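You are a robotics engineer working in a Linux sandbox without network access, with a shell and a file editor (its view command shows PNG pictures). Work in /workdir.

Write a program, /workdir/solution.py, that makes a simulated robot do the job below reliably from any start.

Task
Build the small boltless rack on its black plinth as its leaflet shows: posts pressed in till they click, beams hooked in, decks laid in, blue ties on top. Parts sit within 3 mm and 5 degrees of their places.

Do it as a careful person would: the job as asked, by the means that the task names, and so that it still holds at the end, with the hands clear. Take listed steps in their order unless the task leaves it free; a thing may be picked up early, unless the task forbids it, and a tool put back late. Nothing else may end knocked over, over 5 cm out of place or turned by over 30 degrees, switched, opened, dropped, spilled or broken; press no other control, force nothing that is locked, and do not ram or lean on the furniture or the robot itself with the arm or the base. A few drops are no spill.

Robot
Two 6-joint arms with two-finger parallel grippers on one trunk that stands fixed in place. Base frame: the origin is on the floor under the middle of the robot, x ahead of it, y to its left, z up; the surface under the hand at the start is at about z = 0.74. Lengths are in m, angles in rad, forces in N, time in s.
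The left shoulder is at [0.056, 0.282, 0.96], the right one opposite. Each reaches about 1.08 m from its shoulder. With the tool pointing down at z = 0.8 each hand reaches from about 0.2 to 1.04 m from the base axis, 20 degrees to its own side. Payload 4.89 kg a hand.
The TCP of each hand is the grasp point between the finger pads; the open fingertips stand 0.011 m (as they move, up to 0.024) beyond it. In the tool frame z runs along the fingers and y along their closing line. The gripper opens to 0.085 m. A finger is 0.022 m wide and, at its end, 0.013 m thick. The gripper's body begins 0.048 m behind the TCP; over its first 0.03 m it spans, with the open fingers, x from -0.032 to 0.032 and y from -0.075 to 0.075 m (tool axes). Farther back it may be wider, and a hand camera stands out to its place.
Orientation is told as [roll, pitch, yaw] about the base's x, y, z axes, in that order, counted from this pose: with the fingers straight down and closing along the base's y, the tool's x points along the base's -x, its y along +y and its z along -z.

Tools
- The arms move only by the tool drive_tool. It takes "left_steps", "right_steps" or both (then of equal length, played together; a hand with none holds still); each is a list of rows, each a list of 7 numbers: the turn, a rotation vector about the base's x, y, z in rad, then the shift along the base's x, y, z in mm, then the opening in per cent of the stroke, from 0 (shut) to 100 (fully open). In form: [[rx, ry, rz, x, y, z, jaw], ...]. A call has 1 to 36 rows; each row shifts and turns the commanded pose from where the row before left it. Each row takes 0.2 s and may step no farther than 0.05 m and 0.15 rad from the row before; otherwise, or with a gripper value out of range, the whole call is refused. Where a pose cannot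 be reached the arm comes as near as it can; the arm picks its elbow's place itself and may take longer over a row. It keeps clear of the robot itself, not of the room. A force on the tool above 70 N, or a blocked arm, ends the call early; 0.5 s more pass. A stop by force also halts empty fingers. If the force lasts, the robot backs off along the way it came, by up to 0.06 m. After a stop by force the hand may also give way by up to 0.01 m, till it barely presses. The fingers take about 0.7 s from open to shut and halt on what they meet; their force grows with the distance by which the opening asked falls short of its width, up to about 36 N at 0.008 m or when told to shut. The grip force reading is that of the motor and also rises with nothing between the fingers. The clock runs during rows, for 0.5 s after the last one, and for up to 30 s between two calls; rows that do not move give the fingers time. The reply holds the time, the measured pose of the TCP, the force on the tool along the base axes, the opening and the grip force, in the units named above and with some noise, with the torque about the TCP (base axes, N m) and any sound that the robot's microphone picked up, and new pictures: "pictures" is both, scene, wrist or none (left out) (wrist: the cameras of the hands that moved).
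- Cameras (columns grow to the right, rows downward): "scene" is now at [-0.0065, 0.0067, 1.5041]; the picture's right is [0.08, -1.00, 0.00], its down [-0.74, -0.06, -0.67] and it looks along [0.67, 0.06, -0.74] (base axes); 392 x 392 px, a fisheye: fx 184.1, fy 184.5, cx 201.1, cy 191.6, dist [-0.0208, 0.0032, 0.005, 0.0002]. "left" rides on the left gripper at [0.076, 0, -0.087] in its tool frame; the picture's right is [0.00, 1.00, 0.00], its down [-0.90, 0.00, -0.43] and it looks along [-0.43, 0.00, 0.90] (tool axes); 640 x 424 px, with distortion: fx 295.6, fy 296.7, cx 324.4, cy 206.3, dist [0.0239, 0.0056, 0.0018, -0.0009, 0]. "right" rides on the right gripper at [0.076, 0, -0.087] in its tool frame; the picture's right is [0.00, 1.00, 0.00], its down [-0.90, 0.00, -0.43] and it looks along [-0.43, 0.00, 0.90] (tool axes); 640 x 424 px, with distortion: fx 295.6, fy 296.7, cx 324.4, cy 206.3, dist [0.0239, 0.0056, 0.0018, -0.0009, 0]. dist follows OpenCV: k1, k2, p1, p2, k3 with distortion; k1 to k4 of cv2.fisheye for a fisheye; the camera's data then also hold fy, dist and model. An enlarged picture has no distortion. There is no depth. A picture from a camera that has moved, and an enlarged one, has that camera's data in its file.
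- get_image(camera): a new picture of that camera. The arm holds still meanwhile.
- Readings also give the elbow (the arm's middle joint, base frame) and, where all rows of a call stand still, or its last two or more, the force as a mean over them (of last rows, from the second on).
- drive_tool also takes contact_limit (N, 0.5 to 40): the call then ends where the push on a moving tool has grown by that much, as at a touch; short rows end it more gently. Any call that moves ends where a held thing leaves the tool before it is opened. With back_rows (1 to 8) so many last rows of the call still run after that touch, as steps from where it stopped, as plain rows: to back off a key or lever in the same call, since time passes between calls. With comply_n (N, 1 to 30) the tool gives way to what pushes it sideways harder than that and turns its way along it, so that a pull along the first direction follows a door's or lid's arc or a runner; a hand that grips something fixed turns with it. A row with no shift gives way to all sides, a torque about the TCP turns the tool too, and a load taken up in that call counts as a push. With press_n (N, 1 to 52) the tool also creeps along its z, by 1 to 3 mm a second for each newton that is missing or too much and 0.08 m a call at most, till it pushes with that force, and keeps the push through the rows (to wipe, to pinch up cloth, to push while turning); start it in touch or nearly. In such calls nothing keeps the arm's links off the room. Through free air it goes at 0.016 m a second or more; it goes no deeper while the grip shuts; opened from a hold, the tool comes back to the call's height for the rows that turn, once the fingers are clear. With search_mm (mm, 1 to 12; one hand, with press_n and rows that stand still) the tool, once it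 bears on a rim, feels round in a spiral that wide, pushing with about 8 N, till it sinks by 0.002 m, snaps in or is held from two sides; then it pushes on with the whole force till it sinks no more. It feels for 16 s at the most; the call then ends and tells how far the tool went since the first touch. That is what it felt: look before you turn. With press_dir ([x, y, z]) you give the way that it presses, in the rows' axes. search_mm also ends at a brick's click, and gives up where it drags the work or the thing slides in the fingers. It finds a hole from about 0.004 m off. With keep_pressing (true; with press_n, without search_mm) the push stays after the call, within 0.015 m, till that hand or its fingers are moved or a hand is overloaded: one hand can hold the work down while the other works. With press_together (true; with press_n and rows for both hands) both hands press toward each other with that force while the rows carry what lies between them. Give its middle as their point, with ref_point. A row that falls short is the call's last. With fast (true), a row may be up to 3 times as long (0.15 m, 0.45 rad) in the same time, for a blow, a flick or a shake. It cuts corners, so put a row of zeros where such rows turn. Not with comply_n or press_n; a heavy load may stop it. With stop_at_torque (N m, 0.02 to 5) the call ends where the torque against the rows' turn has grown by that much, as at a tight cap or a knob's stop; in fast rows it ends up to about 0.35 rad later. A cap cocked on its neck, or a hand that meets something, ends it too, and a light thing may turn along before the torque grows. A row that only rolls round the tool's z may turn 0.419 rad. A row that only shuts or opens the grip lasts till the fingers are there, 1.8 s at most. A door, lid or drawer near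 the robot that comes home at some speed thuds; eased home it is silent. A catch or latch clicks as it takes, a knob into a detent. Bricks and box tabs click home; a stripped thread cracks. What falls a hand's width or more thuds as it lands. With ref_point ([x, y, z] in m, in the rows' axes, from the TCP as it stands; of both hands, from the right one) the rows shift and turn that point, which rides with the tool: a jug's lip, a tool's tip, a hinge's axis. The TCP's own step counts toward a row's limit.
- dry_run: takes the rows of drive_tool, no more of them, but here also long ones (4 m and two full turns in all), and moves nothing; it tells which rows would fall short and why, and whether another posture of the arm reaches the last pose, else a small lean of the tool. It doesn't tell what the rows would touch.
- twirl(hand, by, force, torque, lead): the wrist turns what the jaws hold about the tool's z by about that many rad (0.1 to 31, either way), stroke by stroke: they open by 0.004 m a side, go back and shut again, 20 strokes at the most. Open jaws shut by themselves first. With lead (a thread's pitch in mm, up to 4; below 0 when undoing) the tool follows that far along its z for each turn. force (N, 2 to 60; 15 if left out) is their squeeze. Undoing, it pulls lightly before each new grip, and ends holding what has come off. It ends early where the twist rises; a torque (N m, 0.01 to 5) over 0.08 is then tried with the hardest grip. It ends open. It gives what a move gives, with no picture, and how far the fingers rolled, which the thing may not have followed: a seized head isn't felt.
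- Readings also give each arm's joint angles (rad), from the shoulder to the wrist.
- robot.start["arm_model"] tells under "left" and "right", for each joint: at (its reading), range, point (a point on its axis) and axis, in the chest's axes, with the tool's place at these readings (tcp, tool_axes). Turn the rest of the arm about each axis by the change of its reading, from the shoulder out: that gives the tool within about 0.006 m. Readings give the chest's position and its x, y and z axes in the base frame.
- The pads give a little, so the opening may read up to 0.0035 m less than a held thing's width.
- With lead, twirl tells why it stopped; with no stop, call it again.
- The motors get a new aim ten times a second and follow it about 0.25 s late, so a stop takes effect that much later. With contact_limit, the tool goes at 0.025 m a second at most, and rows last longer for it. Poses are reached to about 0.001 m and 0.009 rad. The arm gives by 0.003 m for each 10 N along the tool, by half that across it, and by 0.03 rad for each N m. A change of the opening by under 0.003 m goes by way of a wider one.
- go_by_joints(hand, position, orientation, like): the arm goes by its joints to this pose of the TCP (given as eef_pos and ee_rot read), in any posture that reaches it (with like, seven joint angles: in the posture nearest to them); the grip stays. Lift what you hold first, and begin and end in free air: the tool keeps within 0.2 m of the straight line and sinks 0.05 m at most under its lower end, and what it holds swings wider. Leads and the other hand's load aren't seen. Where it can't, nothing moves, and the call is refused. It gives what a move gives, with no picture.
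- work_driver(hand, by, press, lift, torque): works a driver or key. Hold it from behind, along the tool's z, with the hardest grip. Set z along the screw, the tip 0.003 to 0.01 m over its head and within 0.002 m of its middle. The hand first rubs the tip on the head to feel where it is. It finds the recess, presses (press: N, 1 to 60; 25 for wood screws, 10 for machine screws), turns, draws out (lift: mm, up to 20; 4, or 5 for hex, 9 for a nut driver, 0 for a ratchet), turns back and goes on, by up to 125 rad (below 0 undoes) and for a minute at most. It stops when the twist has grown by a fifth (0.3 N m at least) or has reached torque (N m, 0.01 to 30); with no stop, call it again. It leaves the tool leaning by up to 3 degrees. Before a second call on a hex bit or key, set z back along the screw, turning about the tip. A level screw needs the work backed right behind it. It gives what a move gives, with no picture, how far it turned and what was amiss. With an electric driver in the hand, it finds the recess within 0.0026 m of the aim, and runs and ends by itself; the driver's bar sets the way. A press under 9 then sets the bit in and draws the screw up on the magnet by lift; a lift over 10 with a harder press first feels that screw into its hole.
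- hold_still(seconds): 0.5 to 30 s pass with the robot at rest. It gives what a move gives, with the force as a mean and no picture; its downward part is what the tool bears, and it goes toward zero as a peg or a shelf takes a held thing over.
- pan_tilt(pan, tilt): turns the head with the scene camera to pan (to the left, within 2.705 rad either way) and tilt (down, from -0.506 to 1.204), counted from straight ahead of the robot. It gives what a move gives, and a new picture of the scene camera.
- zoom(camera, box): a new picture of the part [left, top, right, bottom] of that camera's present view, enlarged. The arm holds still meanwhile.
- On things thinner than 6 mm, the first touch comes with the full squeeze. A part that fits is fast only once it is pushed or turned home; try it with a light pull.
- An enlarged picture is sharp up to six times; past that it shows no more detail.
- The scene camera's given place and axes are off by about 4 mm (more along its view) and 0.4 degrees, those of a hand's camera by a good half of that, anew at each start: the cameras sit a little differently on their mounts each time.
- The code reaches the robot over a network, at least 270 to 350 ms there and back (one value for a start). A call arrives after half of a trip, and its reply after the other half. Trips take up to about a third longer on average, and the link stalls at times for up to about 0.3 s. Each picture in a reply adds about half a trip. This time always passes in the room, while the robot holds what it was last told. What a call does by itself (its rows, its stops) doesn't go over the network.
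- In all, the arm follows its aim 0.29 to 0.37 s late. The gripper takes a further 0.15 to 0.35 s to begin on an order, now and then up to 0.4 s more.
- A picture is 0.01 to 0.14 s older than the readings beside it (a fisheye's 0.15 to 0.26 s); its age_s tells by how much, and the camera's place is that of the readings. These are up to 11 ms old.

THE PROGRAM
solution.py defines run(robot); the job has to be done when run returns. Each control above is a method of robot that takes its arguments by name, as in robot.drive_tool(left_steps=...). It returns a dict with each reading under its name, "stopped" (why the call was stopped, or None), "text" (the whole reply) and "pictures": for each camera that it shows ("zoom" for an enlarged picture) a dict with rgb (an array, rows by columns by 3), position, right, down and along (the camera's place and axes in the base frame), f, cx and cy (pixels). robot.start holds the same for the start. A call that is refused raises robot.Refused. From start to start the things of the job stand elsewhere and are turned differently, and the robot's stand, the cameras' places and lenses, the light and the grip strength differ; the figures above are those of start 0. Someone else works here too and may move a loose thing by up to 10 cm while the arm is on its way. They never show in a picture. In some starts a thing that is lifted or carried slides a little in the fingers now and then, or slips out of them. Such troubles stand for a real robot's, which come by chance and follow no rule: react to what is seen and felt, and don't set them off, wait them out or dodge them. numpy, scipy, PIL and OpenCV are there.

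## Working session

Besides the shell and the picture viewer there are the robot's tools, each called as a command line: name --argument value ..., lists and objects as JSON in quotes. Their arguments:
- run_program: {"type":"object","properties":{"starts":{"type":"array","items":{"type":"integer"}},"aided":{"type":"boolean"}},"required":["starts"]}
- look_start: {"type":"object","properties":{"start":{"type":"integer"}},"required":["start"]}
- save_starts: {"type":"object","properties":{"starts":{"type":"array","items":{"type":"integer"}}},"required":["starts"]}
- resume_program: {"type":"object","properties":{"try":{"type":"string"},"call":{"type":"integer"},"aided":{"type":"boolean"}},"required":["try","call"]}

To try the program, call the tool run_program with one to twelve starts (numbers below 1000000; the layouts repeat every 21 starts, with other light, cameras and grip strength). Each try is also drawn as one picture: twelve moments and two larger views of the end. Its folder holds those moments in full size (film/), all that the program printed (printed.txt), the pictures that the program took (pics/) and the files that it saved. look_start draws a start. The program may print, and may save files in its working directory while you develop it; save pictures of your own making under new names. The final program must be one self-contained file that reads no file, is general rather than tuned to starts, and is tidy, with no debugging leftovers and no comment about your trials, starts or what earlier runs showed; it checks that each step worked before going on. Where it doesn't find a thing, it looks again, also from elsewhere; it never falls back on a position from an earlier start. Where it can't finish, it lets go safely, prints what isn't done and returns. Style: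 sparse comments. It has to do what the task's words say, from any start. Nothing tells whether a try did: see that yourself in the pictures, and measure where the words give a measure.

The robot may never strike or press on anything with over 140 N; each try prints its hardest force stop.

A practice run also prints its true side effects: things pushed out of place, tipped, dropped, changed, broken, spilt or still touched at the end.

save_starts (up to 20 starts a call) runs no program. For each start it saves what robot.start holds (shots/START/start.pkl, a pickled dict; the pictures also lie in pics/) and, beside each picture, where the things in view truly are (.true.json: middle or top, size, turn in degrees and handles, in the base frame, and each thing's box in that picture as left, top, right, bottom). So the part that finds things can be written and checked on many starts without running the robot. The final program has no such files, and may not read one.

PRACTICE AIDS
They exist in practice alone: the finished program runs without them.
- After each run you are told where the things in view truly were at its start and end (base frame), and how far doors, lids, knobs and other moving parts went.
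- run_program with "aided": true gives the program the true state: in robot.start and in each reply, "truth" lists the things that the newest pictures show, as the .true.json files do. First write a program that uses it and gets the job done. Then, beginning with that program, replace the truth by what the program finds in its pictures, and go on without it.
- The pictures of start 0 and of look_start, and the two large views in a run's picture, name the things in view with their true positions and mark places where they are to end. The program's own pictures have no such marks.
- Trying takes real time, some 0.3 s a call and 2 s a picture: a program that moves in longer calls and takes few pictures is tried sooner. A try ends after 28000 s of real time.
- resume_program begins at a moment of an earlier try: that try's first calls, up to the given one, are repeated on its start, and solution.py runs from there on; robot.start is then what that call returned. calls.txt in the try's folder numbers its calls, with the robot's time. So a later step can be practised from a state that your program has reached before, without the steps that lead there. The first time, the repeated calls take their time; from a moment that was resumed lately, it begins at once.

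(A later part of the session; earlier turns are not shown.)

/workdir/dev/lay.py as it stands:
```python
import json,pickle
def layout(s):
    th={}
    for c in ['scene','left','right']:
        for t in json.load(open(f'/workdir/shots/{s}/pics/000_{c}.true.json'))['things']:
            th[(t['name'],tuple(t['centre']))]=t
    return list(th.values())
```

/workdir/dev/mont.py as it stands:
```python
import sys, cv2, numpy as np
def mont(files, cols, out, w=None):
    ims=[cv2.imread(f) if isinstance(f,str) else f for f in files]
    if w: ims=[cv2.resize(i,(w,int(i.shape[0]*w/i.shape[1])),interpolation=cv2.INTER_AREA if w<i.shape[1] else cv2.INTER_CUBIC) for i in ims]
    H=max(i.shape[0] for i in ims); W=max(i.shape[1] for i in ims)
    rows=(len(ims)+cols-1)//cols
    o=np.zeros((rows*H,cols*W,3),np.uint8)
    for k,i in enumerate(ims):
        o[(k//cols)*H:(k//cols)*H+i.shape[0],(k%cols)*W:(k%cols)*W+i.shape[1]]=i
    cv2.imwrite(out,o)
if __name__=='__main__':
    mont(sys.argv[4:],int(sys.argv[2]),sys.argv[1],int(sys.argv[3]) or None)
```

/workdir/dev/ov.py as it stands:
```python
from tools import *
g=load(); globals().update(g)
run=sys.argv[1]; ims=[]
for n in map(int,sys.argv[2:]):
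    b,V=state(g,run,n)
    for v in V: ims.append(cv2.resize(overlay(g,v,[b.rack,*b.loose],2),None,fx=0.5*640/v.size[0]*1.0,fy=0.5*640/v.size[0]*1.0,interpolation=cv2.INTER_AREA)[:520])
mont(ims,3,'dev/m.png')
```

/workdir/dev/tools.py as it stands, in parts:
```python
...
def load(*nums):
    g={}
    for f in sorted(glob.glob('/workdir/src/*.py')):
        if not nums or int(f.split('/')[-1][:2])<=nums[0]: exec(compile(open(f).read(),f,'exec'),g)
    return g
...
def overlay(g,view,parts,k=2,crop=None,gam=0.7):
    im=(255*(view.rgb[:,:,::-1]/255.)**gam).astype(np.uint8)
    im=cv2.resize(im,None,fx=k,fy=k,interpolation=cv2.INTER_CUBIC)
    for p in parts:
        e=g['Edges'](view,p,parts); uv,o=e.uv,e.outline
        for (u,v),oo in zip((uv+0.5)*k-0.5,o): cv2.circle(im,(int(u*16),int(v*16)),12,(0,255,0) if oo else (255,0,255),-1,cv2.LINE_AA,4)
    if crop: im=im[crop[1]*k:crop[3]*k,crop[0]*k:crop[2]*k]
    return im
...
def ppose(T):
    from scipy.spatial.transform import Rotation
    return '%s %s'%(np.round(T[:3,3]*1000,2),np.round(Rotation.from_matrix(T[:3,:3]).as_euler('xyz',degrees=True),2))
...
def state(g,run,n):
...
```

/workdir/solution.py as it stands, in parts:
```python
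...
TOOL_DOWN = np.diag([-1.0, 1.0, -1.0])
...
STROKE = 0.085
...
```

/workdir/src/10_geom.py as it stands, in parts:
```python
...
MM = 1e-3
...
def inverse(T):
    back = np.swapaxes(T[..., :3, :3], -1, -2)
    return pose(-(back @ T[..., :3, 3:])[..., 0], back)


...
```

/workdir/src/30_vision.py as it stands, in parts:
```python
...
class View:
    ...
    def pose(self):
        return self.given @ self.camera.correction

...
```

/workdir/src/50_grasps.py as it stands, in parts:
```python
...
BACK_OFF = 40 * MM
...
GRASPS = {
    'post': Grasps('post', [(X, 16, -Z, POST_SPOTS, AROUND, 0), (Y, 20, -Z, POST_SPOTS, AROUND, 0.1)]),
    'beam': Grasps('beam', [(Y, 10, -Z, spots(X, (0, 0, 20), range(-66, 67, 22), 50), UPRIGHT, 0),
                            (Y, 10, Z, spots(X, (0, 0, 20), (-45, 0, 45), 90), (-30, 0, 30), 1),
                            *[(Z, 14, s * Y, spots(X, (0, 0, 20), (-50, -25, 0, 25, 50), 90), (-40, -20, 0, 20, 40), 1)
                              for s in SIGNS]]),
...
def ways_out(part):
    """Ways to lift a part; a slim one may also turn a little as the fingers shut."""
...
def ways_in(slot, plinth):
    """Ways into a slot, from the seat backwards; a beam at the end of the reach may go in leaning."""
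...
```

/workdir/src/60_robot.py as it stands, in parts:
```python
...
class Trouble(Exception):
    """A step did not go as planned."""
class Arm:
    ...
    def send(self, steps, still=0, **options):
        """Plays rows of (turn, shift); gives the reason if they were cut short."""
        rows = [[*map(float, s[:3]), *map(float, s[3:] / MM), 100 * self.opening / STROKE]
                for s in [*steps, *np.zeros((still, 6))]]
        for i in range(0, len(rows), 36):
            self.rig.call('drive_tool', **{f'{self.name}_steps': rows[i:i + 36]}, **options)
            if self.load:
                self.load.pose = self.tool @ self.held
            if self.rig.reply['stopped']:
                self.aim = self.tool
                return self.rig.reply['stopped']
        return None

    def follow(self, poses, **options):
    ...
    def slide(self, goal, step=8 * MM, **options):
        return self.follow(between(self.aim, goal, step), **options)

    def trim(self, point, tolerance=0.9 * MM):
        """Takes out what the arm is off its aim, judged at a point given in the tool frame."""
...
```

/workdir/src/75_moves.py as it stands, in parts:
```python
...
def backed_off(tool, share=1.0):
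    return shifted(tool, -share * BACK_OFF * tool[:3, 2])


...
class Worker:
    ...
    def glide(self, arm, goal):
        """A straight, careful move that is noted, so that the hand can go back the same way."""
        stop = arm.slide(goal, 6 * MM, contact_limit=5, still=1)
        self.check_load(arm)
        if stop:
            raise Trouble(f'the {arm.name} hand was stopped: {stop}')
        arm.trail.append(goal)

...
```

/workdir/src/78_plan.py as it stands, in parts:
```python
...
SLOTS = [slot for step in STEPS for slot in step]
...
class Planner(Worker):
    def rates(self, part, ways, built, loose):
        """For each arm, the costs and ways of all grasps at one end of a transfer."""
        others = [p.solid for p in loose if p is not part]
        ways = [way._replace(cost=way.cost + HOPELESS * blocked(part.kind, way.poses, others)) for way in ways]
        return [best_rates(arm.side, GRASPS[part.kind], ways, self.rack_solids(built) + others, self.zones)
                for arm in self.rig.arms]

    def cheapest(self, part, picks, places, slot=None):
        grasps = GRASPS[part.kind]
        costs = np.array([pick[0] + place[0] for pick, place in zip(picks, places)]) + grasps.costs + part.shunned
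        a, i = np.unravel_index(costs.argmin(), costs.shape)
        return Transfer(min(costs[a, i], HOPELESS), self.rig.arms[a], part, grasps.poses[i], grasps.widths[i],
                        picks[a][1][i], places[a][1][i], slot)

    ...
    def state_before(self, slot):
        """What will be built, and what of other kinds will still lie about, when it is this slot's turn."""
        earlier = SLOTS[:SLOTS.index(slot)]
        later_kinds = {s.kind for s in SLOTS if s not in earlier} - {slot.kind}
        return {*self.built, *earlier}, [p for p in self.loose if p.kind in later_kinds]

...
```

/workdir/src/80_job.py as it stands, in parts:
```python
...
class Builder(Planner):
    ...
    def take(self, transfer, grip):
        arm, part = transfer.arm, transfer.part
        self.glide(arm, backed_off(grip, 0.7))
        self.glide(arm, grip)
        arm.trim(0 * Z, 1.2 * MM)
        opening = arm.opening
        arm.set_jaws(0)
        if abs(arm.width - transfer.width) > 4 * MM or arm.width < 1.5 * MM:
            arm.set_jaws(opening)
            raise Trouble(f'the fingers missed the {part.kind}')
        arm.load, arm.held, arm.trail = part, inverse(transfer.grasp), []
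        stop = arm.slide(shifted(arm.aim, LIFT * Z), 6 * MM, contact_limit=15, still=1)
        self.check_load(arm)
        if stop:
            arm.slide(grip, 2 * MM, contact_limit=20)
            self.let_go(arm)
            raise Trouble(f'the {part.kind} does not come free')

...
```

run_program --starts '[29,23,25,26,27,28]'

```text
start 29: the program ran to its end; ended at 1209 s after 538 calls; force stops 0; side effects: none; picture: runs/021_start29/film.png
truly, at the start (base frame, m): rack plinth middle [0.868, -0.056, 0.759], turned -89.0 degrees; rack beam middle [0.623, -0.05, 0.753], turned -94.0 degrees; rack beam middle [0.656, 0.154, 0.753], turned -58.0 degrees; rack deck middle [0.711, -0.327, 0.757], turned -114.0 degrees; rack beam middle [0.729, -0.085, 0.761], turned -90.0 degrees; rack beam middle [0.766, -0.085, 0.761], turned -90.0 degrees; rack deck middle [0.908, -0.315, 0.757], turned -88.0 degrees; end tie middle [0.783, 0.168, 0.75], turned 179.0 degrees; end tie middle [0.74, 0.165, 0.75], turned -2.0 degrees; rack post middle [1.057, 0.215, 0.75], turned 102.0 degrees; rack post middle [0.995, 0.272, 0.842], turned 80.0 degrees; rack post middle [0.861, 0.334, 0.782], turned 91.0 degrees; rack post middle [0.743, 0.066, 0.842], turned 81.0 degrees
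truly, at the end (base frame, m): rack plinth middle [0.868, -0.056, 0.759], turned -89.0 degrees; rack beam middle [0.816, -0.057, 0.92], turned 91.0 degrees; rack beam middle [0.92, -0.054, 0.85], turned -89.0 degrees; rack deck middle [0.869, -0.056, 0.873], turned -89.0 degrees; rack beam middle [0.92, -0.055, 0.92], turned 91.0 degrees; rack beam middle [0.816, -0.057, 0.85], turned 91.0 degrees; rack deck middle [0.868, -0.055, 0.943], turned -89.0 degrees; end tie middle [0.867, 0.054, 0.96], turned -89.0 degrees; end tie middle [0.87, -0.165, 0.96], turned -89.0 degrees; rack post middle [0.922, -0.165, 0.859], turned 91.0 degrees; rack post middle [0.815, 0.054, 0.859], turned 90.0 degrees; rack post middle [0.919, 0.055, 0.859], turned -89.0 degrees; rack post middle [0.818, -0.166, 0.859], turned 91.0 degrees
Setback: the right hand was stopped: stopped in row 6 (right hand): the force on the tool changed by as much as was asked; the commanded pose now lies on the row's line, as far along as the tool got
The rack is built.

start 23: the program ran to its end; ended at 1209 s after 561 calls; force stops 0; side effects: none; picture: runs/021_start23/film.png
truly, at the start (base frame, m): rack plinth middle [0.894, -0.173, 0.759], turned -77.0 degrees; rack beam middle [0.654, -0.185, 0.761], turned -90.0 degrees; rack beam middle [0.691, -0.185, 0.761], turned -90.0 degrees; rack deck middle [0.708, -0.435, 0.757], turned -168.0 degrees; rack beam middle [0.728, -0.185, 0.761], turned -90.0 degrees; rack beam middle [0.765, -0.185, 0.761], turned -90.0 degrees; rack deck middle [0.881, -0.431, 0.757], turned -91.0 degrees; end tie middle [0.683, 0.004, 0.75], turned 81.0 degrees; end tie middle [0.717, 0.148, 0.75], turned -85.0 degrees; rack post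 middle [0.876, 0.071, 0.85], turned 149.0 degrees; rack post middle [0.991, 0.146, 0.842], turned 129.0 degrees; rack post middle [0.663, 0.092, 0.842], turned -148.0 degrees; rack post middle [0.767, 0.086, 0.842], turned 38.0 degrees; white tray middle [0.73, 0.34, 0.76], turned -90.0 degrees
truly, at the end (base frame, m): rack plinth middle [0.893, -0.173, 0.759], turned -77.0 degrees; rack beam middle [0.944, -0.162, 0.92], turned -77.0 degrees; rack beam middle [0.843, -0.184, 0.92], turned -77.0 degrees; rack deck middle [0.894, -0.172, 0.873], turned -77.0 degrees; rack beam middle [0.843, -0.184, 0.85], turned 103.0 degrees; rack deck middle [0.894, -0.172, 0.943], turned -77.0 degrees; end tie middle [0.869, -0.065, 0.96], turned 103.0 degrees; end tie middle [0.917, -0.28, 0.96], turned -78.0 degrees; rack post middle [0.92, -0.054, 0.859], turned 104.0 degrees; rack post middle [0.819, -0.077, 0.859], turned 103.0 degrees; rack post middle [0.867, -0.291, 0.859], turned -77.0 degrees; rack post middle [0.968, -0.268, 0.859], turned 103.0 degrees
Setback: the right hand was stopped: stopped in row 6 (right hand): the force on the tool changed by as much as was asked; the commanded pose now lies on the row's line, as far along as the tool got
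Setback: the tie slipped out of the fingers
The rack is built.

start 25: the program ran to its end; ended at 1757 s after 613 calls; force stops 0; side effects: none; picture: runs/021_start25/film.png
truly, at the start (base frame, m): rack plinth middle [0.89, -0.135, 0.759], turned -90.0 degrees; rack beam middle [0.597, -0.093, 0.745], turned 94.0 degrees; rack beam middle [0.691, -0.135, 0.761], turned -90.0 degrees; rack deck middle [0.708, -0.375, 0.757], turned 53.0 degrees; rack beam middle [0.728, -0.135, 0.761], turned -90.0 degrees; rack beam middle [0.996, -0.113, 0.753], turned -89.0 degrees; rack deck middle [0.89, -0.39, 0.757], turned -92.0 degrees; end tie middle [0.67, 0.115, 0.75], turned 3.0 degrees; end tie middle [0.74, 0.115, 0.75], turned -2.0 degrees; rack post middle [0.625, 0.074, 0.842], turned -118.0 degrees; rack post middle [0.888, 0.12, 0.85], turned 108.0 degrees; rack post middle [0.901, 0.232, 0.842], turned -146.0 degrees; rack post middle [0.799, 0.057, 0.842], turned -37.0 degrees; white tray middle [0.73, 0.39, 0.76], turned -90.0 degrees
truly, at the end (base frame, m): rack plinth middle [0.89, -0.135, 0.759], turned -90.0 degrees; rack beam middle [0.597, -0.093, 0.745], turned 94.0 degrees; rack beam middle [0.838, -0.136, 0.85], turned 90.0 degrees; rack deck middle [0.89, -0.136, 0.873], turned 90.0 degrees; rack beam middle [0.942, -0.135, 0.92], turned 90.0 degrees; rack beam middle [0.942, -0.135, 0.85], turned 90.0 degrees; rack deck middle [0.89, -0.39, 0.757], turned -92.0 degrees; end tie middle [0.67, 0.115, 0.75], turned 3.0 degrees; end tie middle [0.74, 0.115, 0.75], turned -2.0 degrees; rack post middle [0.838, -0.245, 0.859], turned -89.0 degrees; rack post middle [0.942, -0.025, 0.859], turned 90.0 degrees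; rack post middle [0.838, -0.025, 0.859], turned -90.0 degrees; rack post middle [0.942, -0.245, 0.859], turned -89.0 degrees
Setback: no way to bring a beam to its place
Setback: no way to bring a beam to its place
Setback: no way to bring a beam to its place
Setback: no way to bring a beam to its place
Setback: no way to bring a beam to its place
Setback: no way to bring a beam to its place
Setback: no way to bring a beam to its place
Setback: no way to bring a beam to its place
Setback: no way to bring a beam to its place
Setback: no way to bring a beam to its place
Setback: no way to bring a beam to its place
Setback: no way to bring a beam to its place
Setback: no way to bring a beam to its place
Setback: no way to bring a beam to its place
Setback: no way to bring a beam to its place
Not done: upper near beam, upper deck, left tie, right tie

start 26: the program ran to its end; ended at 1152 s after 511 calls; force stops 0; side effects: none; picture: runs/021_start26/film.png
truly, at the start (base frame, m): rack plinth middle [0.758, -0.019, 0.759], turned -139.0 degrees; rack beam middle [0.595, 0.174, 0.759], turned 47.0 degrees; rack beam middle [0.641, 0.158, 0.761], turned -135.0 degrees; rack deck middle [0.448, -0.038, 0.757], turned -131.0 degrees; rack beam middle [0.667, 0.132, 0.761], turned -135.0 degrees; rack beam middle [0.693, 0.106, 0.761], turned -135.0 degrees; rack deck middle [0.546, -0.148, 0.757], turned -134.0 degrees; end tie middle [0.812, 0.388, 0.75], turned 124.0 degrees; end tie middle [0.823, 0.318, 0.75], turned 140.0 degrees; rack post middle [0.888, 0.114, 0.842], turned -85.0 degrees; rack post middle [1.044, 0.173, 0.842], turned -53.0 degrees; rack post middle [0.892, 0.311, 0.842], turned 105.0 degrees; rack post middle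 [0.955, -0.014, 0.842], turned 123.0 degrees; counter rack leaflet middle [0.839, -0.252, 0.873], turned -129.0 degrees
truly, at the end (base frame, m): rack plinth middle [0.758, -0.019, 0.759], turned -139.0 degrees; rack beam middle [0.792, -0.059, 0.85], turned 41.0 degrees; rack beam middle [0.724, 0.02, 0.85], turned -139.0 degrees; rack deck middle [0.758, -0.02, 0.943], turned -139.0 degrees; rack beam middle [0.724, 0.02, 0.92], turned -139.0 degrees; rack beam middle [0.792, -0.058, 0.92], turned -139.0 degrees; rack deck middle [0.758, -0.02, 0.873], turned -139.0 degrees; end tie middle [0.675, -0.092, 0.96], turned 41.0 degrees; end tie middle [0.841, 0.052, 0.96], turned 41.0 degrees; rack post middle [0.807, 0.092, 0.859], turned -139.0 degrees; rack post middle [0.875, 0.013, 0.859], turned 41.0 degrees; rack post middle [0.641, -0.052, 0.859], turned 41.0 degrees; rack post middle [0.709, -0.13, 0.859], turned 40.0 degrees; counter rack leaflet middle [0.812, -0.289, 0.873], turned -126.0 degrees
Setback: the fingers missed the tie
The rack is built.

start 27: the program ran to its end; ended at 979 s after 486 calls; force stops 0; side effects: none; picture: runs/021_start27/film.png
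truly, at the start (base frame, m): rack plinth middle [0.768, 0.018, 0.759], turned -141.0 degrees; rack beam middle [0.615, 0.184, 0.761], turned -135.0 degrees; rack beam middle [0.641, 0.158, 0.761], turned -135.0 degrees; rack deck middle [0.491, -0.071, 0.757], turned -135.0 degrees; rack beam middle [0.667, 0.132, 0.761], turned -135.0 degrees; rack beam middle [0.693, 0.106, 0.761], turned -135.0 degrees; rack deck middle [0.596, -0.181, 0.757], turned -142.0 degrees; end tie middle [0.781, 0.313, 0.75], turned -96.0 degrees; end tie middle [0.856, 0.386, 0.75], turned -117.0 degrees; rack post middle [0.943, 0.318, 0.843], turned 166.0 degrees; rack post middle [1.11, 0.209, 0.842], turned 24.0 degrees; rack post middle [0.651, 0.277, 0.842], turned -157.0 degrees; rack post middle [0.97, 0.038, 0.842], turned -138.0 degrees; counter rack leaflet middle [0.851, -0.207, 0.873], turned -131.0 degrees
truly, at the end (base frame, m): rack plinth middle [0.768, 0.018, 0.759], turned -141.0 degrees; rack beam middle [0.801, -0.022, 0.85], turned -140.0 degrees; rack beam middle [0.735, 0.058, 0.92], turned -141.0 degrees; rack deck middle [0.768, 0.017, 0.943], turned -141.0 degrees; rack beam middle [0.801, -0.022, 0.92], turned -141.0 degrees; rack beam middle [0.735, 0.058, 0.85], turned -141.0 degrees; rack deck middle [0.769, 0.019, 0.873], turned -141.0 degrees; end tie middle [0.683, -0.052, 0.96], turned -141.0 degrees; end tie middle [0.853, 0.088, 0.96], turned -140.0 degrees; rack post middle [0.82, 0.128, 0.859], turned -141.0 degrees; rack post middle [0.886, 0.048, 0.859], turned 39.0 degrees; rack post middle [0.65, -0.012, 0.859], turned -140.0 degrees; rack post middle [0.716, -0.092, 0.859], turned -141.0 degrees
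The rack is built.

start 28: the program ran to its end; ended at 1211 s after 557 calls; force stops 0; side effects: none; picture: runs/021_start28/film.png
truly, at the start (base frame, m): rack plinth middle [0.896, -0.122, 0.759], turned -89.0 degrees; rack beam middle [0.654, -0.135, 0.761], turned -90.0 degrees; rack beam middle [0.691, -0.135, 0.761], turned -90.0 degrees; rack deck middle [0.716, -0.386, 0.757], turned 107.0 degrees; rack beam middle [0.895, 0.039, 0.753], turned 2.0 degrees; rack beam middle [0.765, -0.135, 0.761], turned -90.0 degrees; rack deck middle [0.89, -0.39, 0.757], turned -84.0 degrees; end tie middle [0.668, 0.145, 0.75], turned -2.0 degrees; end tie middle [0.71, 0.104, 0.75], turned 2.0 degrees; rack post middle [0.789, 0.147, 0.842], turned -122.0 degrees; rack post middle [0.906, 0.25, 0.842], turned -77.0 degrees; rack post middle [0.76, 0.003, 0.842], turned -66.0 degrees; rack post middle [0.624, -0.021, 0.842], turned 80.0 degrees; white tray middle [0.73, 0.39, 0.76], turned -90.0 degrees
truly, at the end (base frame, m): rack plinth middle [0.896, -0.122, 0.759], turned -89.0 degrees; rack beam middle [0.844, -0.122, 0.85], turned 91.0 degrees; rack beam middle [0.843, -0.122, 0.92], turned 91.0 degrees; rack deck middle [0.895, -0.121, 0.873], turned 91.0 degrees; rack beam middle [0.947, -0.121, 0.92], turned 91.0 degrees; rack beam middle [0.947, -0.121, 0.85], turned 91.0 degrees; rack deck middle [0.895, -0.122, 0.943], turned -89.0 degrees; end tie middle [0.894, -0.012, 0.96], turned -89.0 degrees; end tie middle [0.897, -0.232, 0.96], turned -89.0 degrees; rack post middle [0.946, -0.011, 0.859], turned -89.0 degrees; rack post middle [0.842, -0.012, 0.859], turned -90.0 degrees; rack post middle [0.949, -0.231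, 0.859], turned -89.0 degrees; rack post middle [0.845, -0.232, 0.859], turned 91.0 degrees
Setback: the post slipped out of the fingers
Setback: the tie is not where it was
The rack is built.
```

```bash
cd /workdir; grep -E "transfer|TROUBLE|survey|onward" runs/021_start25/log.txt | cut -c1-220 | head -16; for s in 29 23 26 28; do echo == $s; grep -B7 -A6 TROUBLE runs/021_start$s/log.txt | grep -v -E "misfit|placed|press|nudge|height" | cut -c1-260; done
```

```text
  23 58 survey {'post': 4, 'beam': 4, 'deck': 2, 'tie': 2} {'deck': 2, 'beam': 4, 'tie': 2, 'post': 4} 0 v0
23 58 transfer far left post right cost 0.3 from [887.4 118.7 747.9|0.0 0.0 107.7] grasp [0.0 6.7 199.7|110.4 110.4 -29.6] twist 0 lean 0 tool [935.1 -25.8 955.6|-0.0 -30.0 -0.1]
52 137 transfer near left post left cost 0.1 from [900.8 230.4 740.1|-0.0 -0.0 34.8] grasp [0.0 3.5 201.0|119.3 119.3 -15.7] twist 0 lean 0 tool [833.6 -25.7 957.0|0.0 -15.0 0.0]
84 208 transfer DETOUR beam right cost 6.0 from [995.4 -114.0 740.6|0.0 -0.0 -89.3] grasp [3.0 0.0 37.2|179.3 0.0 -15.7] twist 16 lean 0 tool [625.7 211.3 777.2|-7.2 -8.2 -81.8]
TROUBLE 100 the beam or the rack is not where it was
103 280 transfer far right post right cost 0.1 from [798.4 55.9 740.4|0.0 -0.0 -38.1] grasp [0.0 -3.5 201.0|-119.3 119.3 15.7] twist 0 lean 0 tool [938.2 -246.0 957.0|0.0 -15.0 0.0]
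132 336 transfer near right post right cost 0.0 from [624.6 72.9 740.1|0.0 -0.0 60.7] grasp [0.0 0.0 201.5|127.3 127.3 0.0] twist 0 lean 0 tool [837.0 -245.8 957.6|-0.0 -0.0 0.0]
160 389 transfer lower far beam right cost 1.9 from [628.1 210.1 741.4|0.1 0.2 97.7] grasp [-2.3 0.0 33.3|179.3 -0.0 15.7] twist 0 lean 4 tool [939.3 -137.9 870.4|11.0 4.7 -89.3]
208 495 transfer lower near beam right cost 0.7 from [691.0 -135.4 749.0|0.0 -0.0 -90.0] grasp [-2.3 0.0 33.3|179.3 -0.0 15.7] twist 0 lean 0 tool [836.1 -138.1 870.5|7.8 7.9 -89.7]
255 594 transfer lower deck right cost 0.1 from [706.8 -375.3 741.8|-0.0 0.0 -127.3] grasp [0.0 -2.3 39.2|-122.0 122.0 10.7] twist 0 lean 0 tool [886.1 -135.8 895.2|0.0 -10.0 0.1]
295 667 transfer upper far beam right cost 1.5 from [727.8 -135.4 749.1|-0.0 -0.0 -90.1] grasp [-7.9 0.0 30.9|171.2 -0.0 55.6] twist 0 lean 0 tool [941.2 -143.7 938.0|28.2 28.2 -86.7]
TROUBLE 341 no way to bring a beam to its place
  361 827 survey {} {'deck': 1, 'beam': 1, 'tie': 2} 8 v43
TROUBLE 361 no way to bring a beam to its place
  380 894 survey {} {'deck': 1, 'beam': 1, 'tie': 2} 8 v44
TROUBLE 380 no way to bring a beam to its place
== 29
  156 385 measure [-0.8 0.4 1.1|0.0 0.1 -0.1] [0.0 -0.2 0.0|0.0 0.0 -0.0] 0.53 0.57 v17
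    call 161 drive_tool stopped in row 17 (right hand): the force on the tool changed by as much as was asked; the commanded pose now lies on the row's line, as far along as the tool got heard: snap
166 403 transfer lower far beam right cost 2.1 from [622.6 -49.8 740.9|0.0 -0.0 -94.1] grasp [17.4 0.0 32.7|177.3 -0.0 31.3] twist 0 lean 4 tool [917.7 -38.2 869.8|18.6 12.7 -87.5]
  171 430 prelook [-0.4 -0.5 0.6|0.0 -0.0 -0.1] 0.81 v19
TROUBLE 173 the right hand was stopped: stopped in row 6 (right hand): the force on the tool changed by as much as was asked; the commanded pose now lies on the row's line, as far along as the tool got
  195 495 survey {} {'deck': 2, 'beam': 4, 'tie': 2} 4 v20
195 495 transfer lower far beam right cost 2.1 from [656.6 154.4 740.6|0.0 0.0 -58.4] grasp [-16.0 0.0 36.4|-0.0 -160.0 -0.0] twist 0 lean 4 tool [917.8 -39.6 873.4|18.7 12.6 -87.6]
  200 524 prelook [0.7 0.1 0.8|-0.0 0.0 0.9] 0.44 v21
  210 547 measure [-1.2 0.6 0.5|1.1 0.1 -0.3] [-0.4 -0.8 0.0|-0.0 -0.0 0.0] 0.85 0.56 v22
  216 555 measure [0.8 0.6 -0.6|0.3 0.1 0.2] [0.1 0.5 0.0|-0.0 -0.0 -0.0] 0.80 0.54 v23
== 23
  187 423 measure [-0.5 -0.0 0.4|0.3 0.1 0.0] [-0.1 -0.2 0.0|-0.0 -0.0 0.0] 0.85 0.51 v21
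    call 189 drive_tool  right hand out of reach, approached as far as the arm can: row 9 (row 9: joint 3 at its end (1 is at the shoulder); short by 0.005 m and 0.0 rad)
192 431 transfer lower near beam right cost 0.6 from [729.3 -185.7 748.5|-0.0 -0.0 -89.9] grasp [2.3 0.0 33.3|-0.0 -170.0 -0.0] twist 0 lean 0 tool [843.6 -186.5 870.7|6.7 8.4 -77.1]
  197 447 prelook [0.6 -0.0 -0.5|-0.0 -0.0 0.1] 0.67 v23
TROUBLE 199 the right hand was stopped: stopped in row 6 (right hand): the force on the tool changed by as much as was asked; the commanded pose now lies on the row's line, as far along as the tool got
  221 516 survey {} {'deck': 2, 'beam': 3, 'tie': 2} 5 v24
221 516 transfer lower near beam right cost 0.6 from [729.5 -185.9 748.7|-0.0 -0.0 -89.9] grasp [-2.3 0.0 33.3|179.3 -0.0 15.7] twist 0 lean 0 tool [844.4 -186.6 870.7|6.7 8.4 -77.0]
  226 537 prelook [-0.3 0.3 0.5|-0.0 0.0 -0.1] 0.59 v25
  236 560 measure [-0.0 -0.2 0.4|-1.3 0.4 -0.1] [-0.0 -0.1 0.1|-0.0 -0.0 -0.0] 0.84 0.56 v26
  242 568 measure [-0.0 -0.0 -0.3|-0.7 -0.1 -0.1] [-0.2 -0.2 0.0|-0.0 -0.0 -0.0] 0.84 0.56 v27
--
  458 964 measure [0.3 0.2 0.5|-0.0 0.2 0.2] [0.0 0.2 0.0|-0.0 -0.0 0.0] 0.75 0.51 v57
463 974 transfer right tie right cost 0.4 from [717.8 148.1 739.8|-0.0 -0.0 95.6] grasp [0.0 3.0 33.0|122.0 122.0 -10.7] twist 0 lean 0 tool [915.8 -281.3 983.0|1.1 -10.0 12.7]
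  468 984 prelook [-1.0 -0.5 -0.7|-0.0 0.0 -0.1] 0.81 v59
    call 474 drive_tool stopped in row 11 (right hand): the held thing left the tool; the commanded pose is now the measured one heard: thud
TROUBLE 474 the tie slipped out of the fingers
  495 1061 survey {'tie': 1} {'tie': 1} 11 v60
495 1061 transfer right tie right cost 0.5 from [725.9 76.3 739.9|0.0 -0.0 -66.9] grasp [0.0 -3.0 33.0|-122.0 122.0 10.7] twist 0 lean 0 tool [915.6 -280.6 983.0|1.1 -10.0 12.7]
  500 1078 prelook [0.8 0.4 -0.3|0.0 -0.0 -0.1] 0.67 v61
  510 1099 measure [-0.7 -0.6 1.8|0.3 0.7 0.2] [0.3 -0.4 0.0|-0.0 0.0 0.0] 0.68 0.60 v62
  515 1106 measure [0.6 0.3 0.3|0.1 0.3 0.0] [0.4 0.2 0.0|-0.0 0.0 -0.0] 0.69 0.60 v63
== 26
  417 919 measure [0.1 -0.1 0.3|-0.3 -0.4 0.0] [-0.3 -0.1 0.0|-0.0 -0.0 -0.0] 0.67 0.52 v55
422 928 transfer right tie left cost 0.3 from [812.1 387.9 740.6|0.0 0.0 123.3] grasp [0.0 0.0 33.3|127.3 127.3 0.0] twist 0 lean 0 tool [674.1 -91.3 983.1|-0.0 0.0 -49.3]
  427 940 prelook [0.2 1.0 0.9|0.0 0.0 0.0] 0.62 v57
TROUBLE 431 the fingers missed the tie
  454 1010 survey {'tie': 1} {'tie': 1} 11 v58
454 1010 transfer right tie left cost 0.3 from [781.9 304.2 740.7|0.0 0.0 -56.1] grasp [0.0 0.0 33.3|127.3 -127.3 0.0] twist 0 lean 0 tool [673.6 -91.3 983.0|0.0 0.0 -49.4]
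  459 1030 prelook [-0.4 -0.3 0.1|0.0 -0.0 0.1] 0.70 v59
  468 1051 measure [-0.2 -2.0 0.9|-0.1 -0.7 -0.1] [0.2 0.6 0.0|-0.0 0.0 -0.1] 0.70 0.45 v60
  473 1058 measure [-0.2 0.4 0.2|0.2 -0.2 0.1] [-0.2 0.2 -0.0|-0.0 -0.0 -0.0] 0.71 0.47 v61
== 28
    call 48 drive_tool stopped in row 17 (left hand): the force on the tool changed by as much as was asked; the commanded pose now lies on the row's line, as far along as the tool got heard: snap
53 140 transfer far right post right cost 0.1 from [759.7 3.7 739.5|-0.0 -0.0 113.6] grasp [0.0 3.5 201.0|119.3 119.3 -15.7] twist 0 lean 0 tool [945.3 -230.2 956.9|0.1 -15.0 0.8]
  60 164 prelook [0.1 -0.7 -0.4|0.0 -0.0 2.9] 0.48 v5
    call 68 drive_tool stopped in row 18 (right hand): the held thing left the tool; the commanded pose is now the measured one
TROUBLE 68 the post slipped out of the fingers
  89 238 survey {'post': 1} {'deck': 2, 'beam': 4, 'tie': 2, 'post': 3} 1 v6
89 238 transfer near left post left cost 0.1 from [906.2 250.6 739.8|-0.0 0.0 103.1] grasp [0.0 3.5 201.0|119.3 119.3 -15.7] twist 0 lean 0 tool [839.1 -12.3 956.7|0.1 -15.0 0.7]
  94 268 prelook [0.0 1.1 0.8|0.0 0.0 0.4] 0.59 v7
  103 285 measure [-0.0 0.7 -1.7|0.1 0.2 0.3] [-0.3 -0.3 0.0|-0.0 -0.0 0.1] 0.61 0.54 v8
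  111 296 measure [0.5 0.2 0.1|0.2 -0.1 0.4] [-0.1 0.1 0.0|-0.0 -0.0 -0.0] 0.61 0.53 v9
--
  431 923 measure [-0.5 0.2 -0.3|0.0 0.1 -0.0] [0.1 -0.0 0.0|-0.0 -0.0 -0.0] 0.68 0.59 v52
436 932 transfer left tie right cost 2.2 from [709.3 104.3 740.2|0.0 -0.0 -178.6] grasp [0.0 47.0 33.0|122.0 122.0 -10.7] twist 0 lean 0 tool [846.3 -12.5 982.5|0.1 -10.0 0.8]
  441 947 prelook [-1.0 -15.8 -4.5|-0.0 -0.0 -3.5] 0.02 v54
TROUBLE 441 the tie is not where it was
  462 1003 survey {'tie': 1} {'tie': 2} 10 v55
462 1003 transfer left tie right cost 0.8 from [667.7 145.8 740.5|0.0 -0.0 -1.7] grasp [0.0 -5.9 32.2|-116.4 116.4 20.5] twist 0 lean 0 tool [887.9 -12.3 981.5|0.1 -20.0 0.7]
  467 1022 prelook [-0.4 -3.0 2.0|-0.0 -0.0 -0.1] 0.51 v56
  476 1041 measure [-1.4 1.3 -1.6|0.2 0.6 0.1] [-0.4 -0.6 0.0|-0.0 0.0 -0.0] 0.73 0.52 v57
  484 1052 measure [0.2 -0.0 0.4|-0.0 0.5 0.1] [0.1 0.2 0.0|-0.0 0.0 0.0] 0.75 0.52 v58
```

```bash
cd /workdir; sed -n 170,176p runs/021_start29/calls.txt | cut -c1-400; sed -n 196,202p runs/021_start23/calls.txt | cut -c1-400; ls runs/021_start23 | grep -v pkl;  ls runs/021_start23/pics | wc -l; python3 dev/ov.py 021_start23 23 25;
```

```text
170 430.0 s zoom
171 430.6 s zoom
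172 433.0 s drive_tool
173 435.7 s drive_tool
174 437.1 s drive_tool
175 439.7 s drive_tool
176 441.5 s drive_tool
196 447.6 s zoom
197 448.1 s zoom
198 450.9 s drive_tool
199 453.2 s drive_tool
200 454.6 s drive_tool
201 457.6 s drive_tool
202 459.6 s drive_tool
calls.txt
film
film.png
log.txt
pics
printed.txt
solution.py
478
```

View /workdir/dev/m.png

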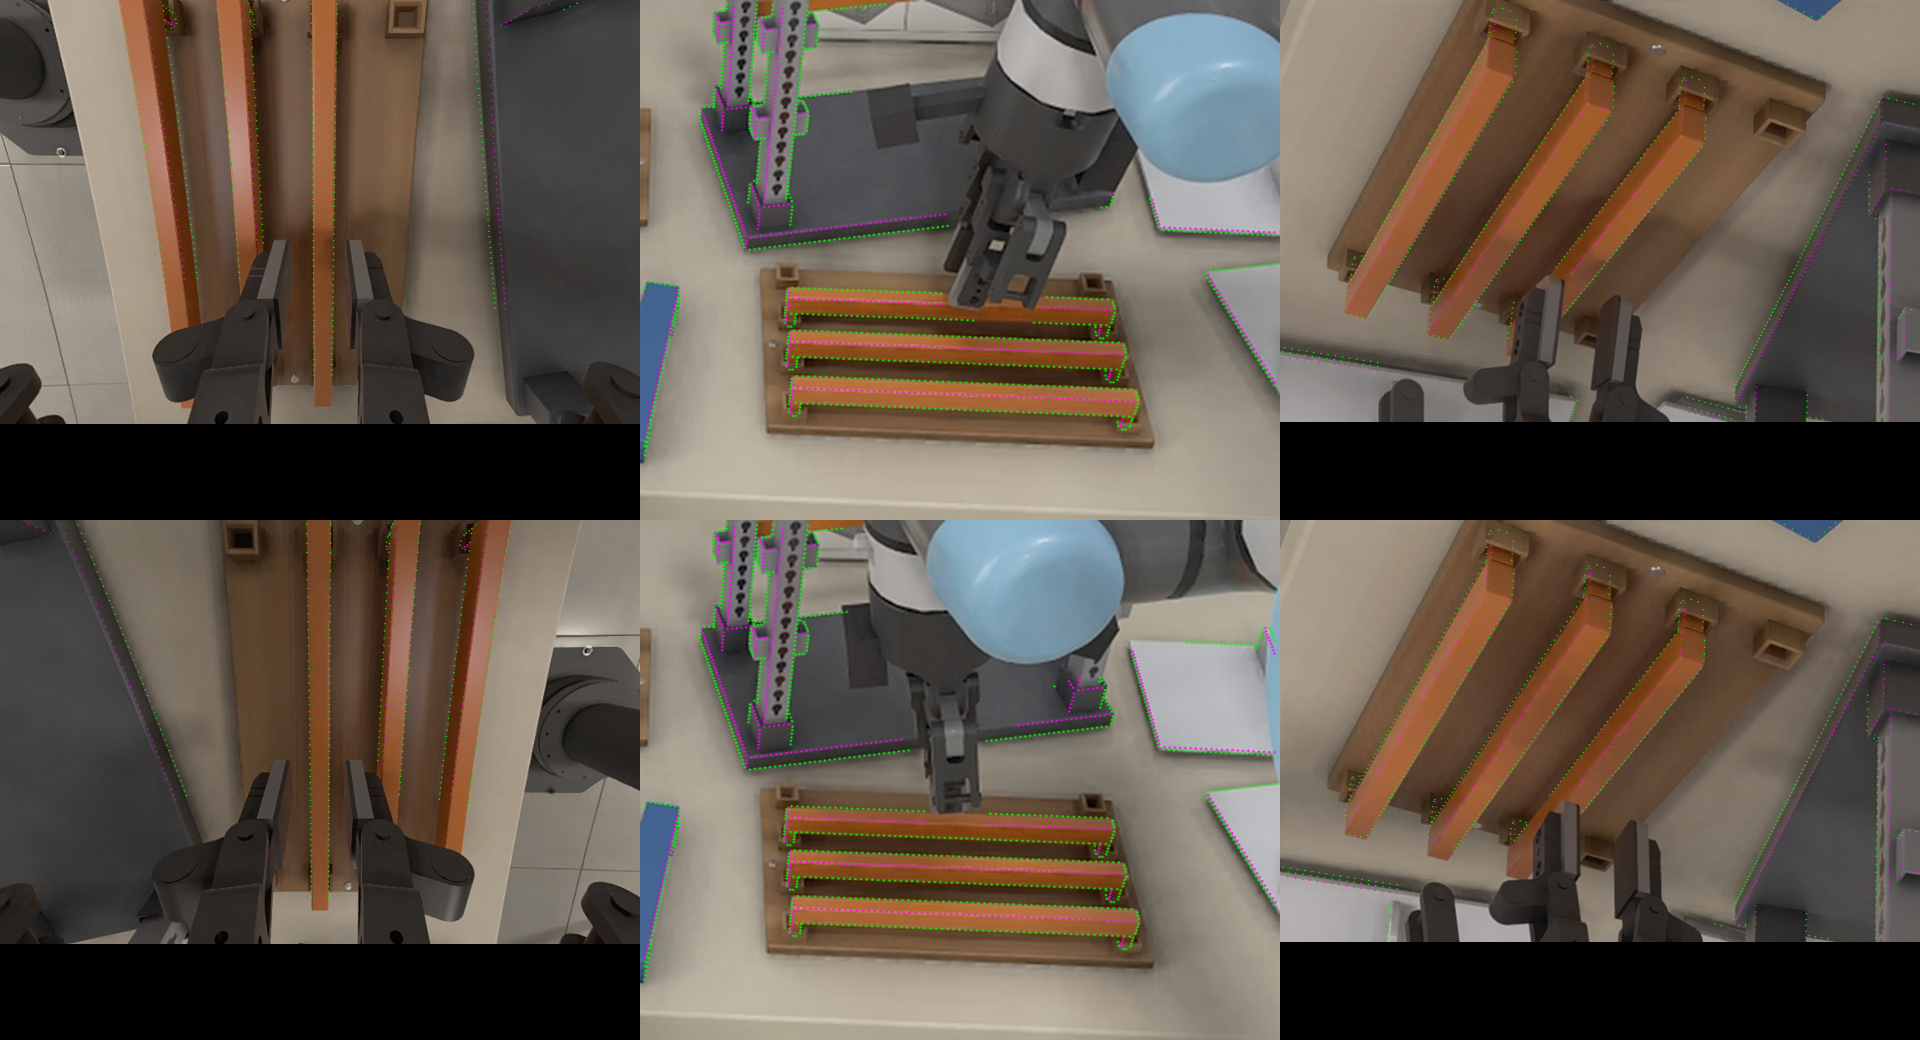

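```bash
cd /workdir; cat src/*.py > solution.py; cat >> solution.py <<'E'


def run(robot):
    r = robot.start
    R = Rotation.from_euler('xyz', r['right_ee_rot']).as_matrix() @ TOOL_DOWN
    d = R[:, 2] * 5.6
    jaw = 100 * 0.023 / STROKE
    def show(r): print(r['stopped'] and r['stopped'][:40], r['right_eef_pos'], r['right_contact_force'], r['right_torque'], [l for l in r['text'].split('\n') if 'leant' in l or 'hardest' in l])
    show(r)
    for k in range(4):
        p0 = np.array(r['right_eef_pos'])
        r = robot.drive_tool(right_steps=[[0, 0, 0, *map(float, d), jaw]] * 5 + [[0] * 6 + [jaw]], contact_limit=5); show(r)
        b = (p0 - r['right_eef_pos']) * 200
        r = robot.drive_tool(right_steps=[[0, 0, 0, *map(float, b), jaw]] * 5 + [[0] * 6 + [jaw]]); show(r)
    for k in range(7):
        r = robot.drive_tool(right_steps=[[0, 0, 0, *map(float, d * (1 if k < 4 else 0.5)), jaw]] + [[0] * 6 + [jaw]]); show(r)
E
```

```text
(no output)
```

resume_program --try "runs/021_start23" --call 198

```text
start 23: the program ran to its end; ended at 471 s after 15 calls; force stops 0; side effects: cr beam01 is still touched; picture: runs/022_start23/film.png
truly, at the start (base frame, m): rack plinth middle [0.894, -0.173, 0.759], turned -77.0 degrees; rack beam middle [0.654, -0.185, 0.761], turned -90.0 degrees; rack beam middle [0.691, -0.185, 0.761], turned -90.0 degrees; rack deck middle [0.708, -0.435, 0.757], turned -168.0 degrees; rack beam middle [0.728, -0.185, 0.761], turned -90.0 degrees; rack beam middle [0.765, -0.185, 0.761], turned -90.0 degrees; rack deck middle [0.881, -0.431, 0.757], turned -91.0 degrees; end tie middle [0.683, 0.004, 0.75], turned 81.0 degrees; end tie middle [0.717, 0.148, 0.75], turned -85.0 degrees; rack post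 middle [0.876, 0.071, 0.85], turned 149.0 degrees; rack post middle [0.991, 0.146, 0.842], turned 129.0 degrees; rack post middle [0.663, 0.092, 0.842], turned -148.0 degrees; rack post middle [0.767, 0.086, 0.842], turned 38.0 degrees; white tray middle [0.73, 0.34, 0.76], turned -90.0 degrees
truly, at the end (base frame, m): rack plinth middle [0.894, -0.173, 0.759], turned -77.0 degrees; rack beam middle [0.654, -0.185, 0.761], turned -90.0 degrees; rack beam middle [0.691, -0.185, 0.762], turned -90.0 degrees; rack deck middle [0.708, -0.435, 0.757], turned -168.0 degrees; rack beam middle [0.728, -0.185, 0.761], turned -90.0 degrees; rack beam middle [0.942, -0.162, 0.858], turned -76.0 degrees; rack deck middle [0.881, -0.431, 0.757], turned -91.0 degrees; end tie middle [0.683, 0.004, 0.75], turned 81.0 degrees; end tie middle [0.717, 0.148, 0.75], turned -85.0 degrees; rack post middle [0.92, -0.054, 0.859], turned 103.0 degrees; rack post middle [0.819, -0.077, 0.859], turned 102.0 degrees; rack post middle [0.867, -0.291, 0.86], turned -76.0 degrees; rack post middle [0.968, -0.269, 0.859], turned 103.0 degrees; counter rack leaflet middle [1.134, -0.289, 0.873], turned -89.0 degrees
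None [0.7237, -0.1919, 0.8017] [0.2, 0.1, -0.6] [0.0, -0.02, -0.01] []
None [0.7252, -0.186, 0.7745] [0.2, 0.1, -0.5] [-0.04, -0.04, 0.01] []
None [0.7233, -0.192, 0.8024] [0.2, 0.3, 0.3] [0.0, 0.02, -0.02] []
None [0.7236, -0.1866, 0.7747] [-0.1, -0.3, -0.5] [0.02, 0.0, -0.01] []
None [0.7236, -0.1915, 0.802] [0.3, 0.5, 0.0] [0.0, -0.04, 0.01] []
None [0.7236, -0.1872, 0.7738] [0.0, -0.1, -0.2] [0.01, 0.01, -0.01] []
None [0.7231, -0.1919, 0.8018] [-0.1, -0.1, -0.6] [-0.02, -0.01, 0.04] []
None [0.7231, -0.1873, 0.775] [0.1, 0.1, -0.3] [0.03, -0.01, -0.01] []
None [0.7231, -0.1913, 0.8014] [0.7, 0.7, -0.6] [0.01, 0.01, -0.03] []
None [0.723, -0.1901, 0.7963] [-0.8, 0.0, -0.3] [0.0, -0.03, 0.04] []
None [0.723, -0.189, 0.791] [-1.0, -0.1, -0.3] [-0.01, -0.01, 0.0] []
None [0.7222, -0.188, 0.7857] [0.3, -0.3, 0.2] [-0.02, 0.03, 0.0] []
None [0.7222, -0.1882, 0.7806] [-0.3, -0.1, 0.1] [0.02, 0.02, -0.04] []
None [0.7224, -0.187, 0.7774] [1.3, 0.4, -0.1] [-0.01, -0.01, -0.01] []
None [0.7223, -0.1861, 0.7745] [0.9, 0.1, 0.0] [0.05, 0.01, 0.0] []
None [0.7227, -0.1861, 0.7735] [-1.1, -0.9, 5.4] [-0.02, 0.14, -0.02] []
```

```bash
cd /workdir; python3 - <<'E'
def edit(p,*pairs):
    s=open(p).read()
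    for a,b in pairs:
        assert s.count(a)==1,(s.count(a),a)
        s=s.replace(a,b)
    open(p,'w').write(s)
edit('src/60_robot.py',('''            if self.rig.reply['stopped']:
                self.aim = self.tool
                return self.rig.reply['stopped']
        return None
''','''            stop, short = self.rig.reply['stopped'], short or 'out of reach' in self.rig.reply['text']
            if stop:
                break
        if stop or short:
            self.aim = self.tool
        return stop
'''),('''        for i in range(0, len(rows), 36):
''','''        stop = short = None
        for i in range(0, len(rows), 36):
'''))
edit('src/80_job.py',('''        self.glide(arm, grip)
        arm.trim(0 * Z, 1.2 * MM)
''','''        arm.trim(0 * Z, 1.2 * MM)
        if arm.slide(grip, 6 * MM, contact_limit=4, still=1):
            short = -(inverse(grip) @ arm.tool)[2, 3]
            if short > 6 * MM:
                raise Trouble(f'something is in the way to the {part.kind}')
            grip = backed_off(grip, (short + 2 * MM) / BACK_OFF)
            arm.slide(grip)
        arm.trim(0 * Z, 1.2 * MM)
'''),('''arm.load, arm.held, arm.trail = part, inverse(transfer.grasp), []
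''','''arm.load, arm.held, arm.trail = part, inverse(grip) @ lifted, []
'''),('''        self.glide(arm, backed_off(grip, 0.7))
''','''        lifted = grip @ inverse(transfer.grasp)
        self.glide(arm, backed_off(grip, 0.7))
'''))
E
cat > dev/ed.py <<'E'
def edit(p,*pairs):
    s=open(p).read()
    for a,b in pairs:
        assert s.count(a)==1,(s.count(a),a)
        s=s.replace(a,b)
    open(p,'w').write(s)
def swap(p,start,end,new):
    s=open(p).read(); a=s.index(start); b=s.index(end,a) if end else len(s)
    open(p,'w').write(s[:a]+new+s[b:])
E
cd dev; cat > q3.py <<'E'
from tools import *
g=load(); globals().update(g)
b,V=state(g,'021_start25',0)
for p in b.loose:
    if p.kind=='beam': print(ppose(p.pose))
p=min((p for p in b.loose if p.kind=='beam'),key=lambda p:p.pose[2,2])
for slot in SLOTS:
    if slot.kind=='beam':
        st=b.state_before(slot)
        picks=b.rates(p,ways_out(p),*st); places=b.rates(p,ways_in(slot,b.rack.pose),*st)
        t=b.cheapest(p,picks,places); print(slot.name,t.cost,[np.isfinite(c).sum() for c,_ in picks],[np.isfinite(c).sum() for c,_ in places])
        side=GRASPS['beam'].widths>0.012
        print('   side grasps', [np.isfinite(c[side]).sum() for c,_ in picks],[np.isfinite(c[side]).sum() for c,_ in places], side.sum())
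cv2.imwrite('m.png',np.vstack([cv2.resize(overlay(g,v,[b.rack,*b.loose],2),(900,int(900*v.size[1]/v.size[0]))) for v in (V[1],V[7])]))
E
python3 q3.py
```

```text
[583.12 -94.67 745.26] [-88.2    0.14 -86.04]
[ 995.4  -114.03  740.59] [  0.    -0.   -89.35]
[ 690.96 -135.41  749.05] [  0.     0.   -90.02]
[ 727.8  -135.39  749.12] [  0.    -0.   -90.06]
lower far beam 25 [np.int64(10), np.int64(10)] [np.int64(0), np.int64(98)]
   side grasps [np.int64(10), np.int64(10)] [np.int64(0), np.int64(0)] 292
lower near beam 25 [np.int64(10), np.int64(10)] [np.int64(86), np.int64(70)]
   side grasps [np.int64(10), np.int64(10)] [np.int64(0), np.int64(0)] 292
upper far beam 25 [np.int64(10), np.int64(10)] [np.int64(0), np.int64(366)]
   side grasps [np.int64(10), np.int64(10)] [np.int64(0), np.int64(0)] 292
upper near beam 25 [np.int64(10), np.int64(10)] [np.int64(270), np.int64(372)]
   side grasps [np.int64(10), np.int64(10)] [np.int64(0), np.int64(0)] 292
```

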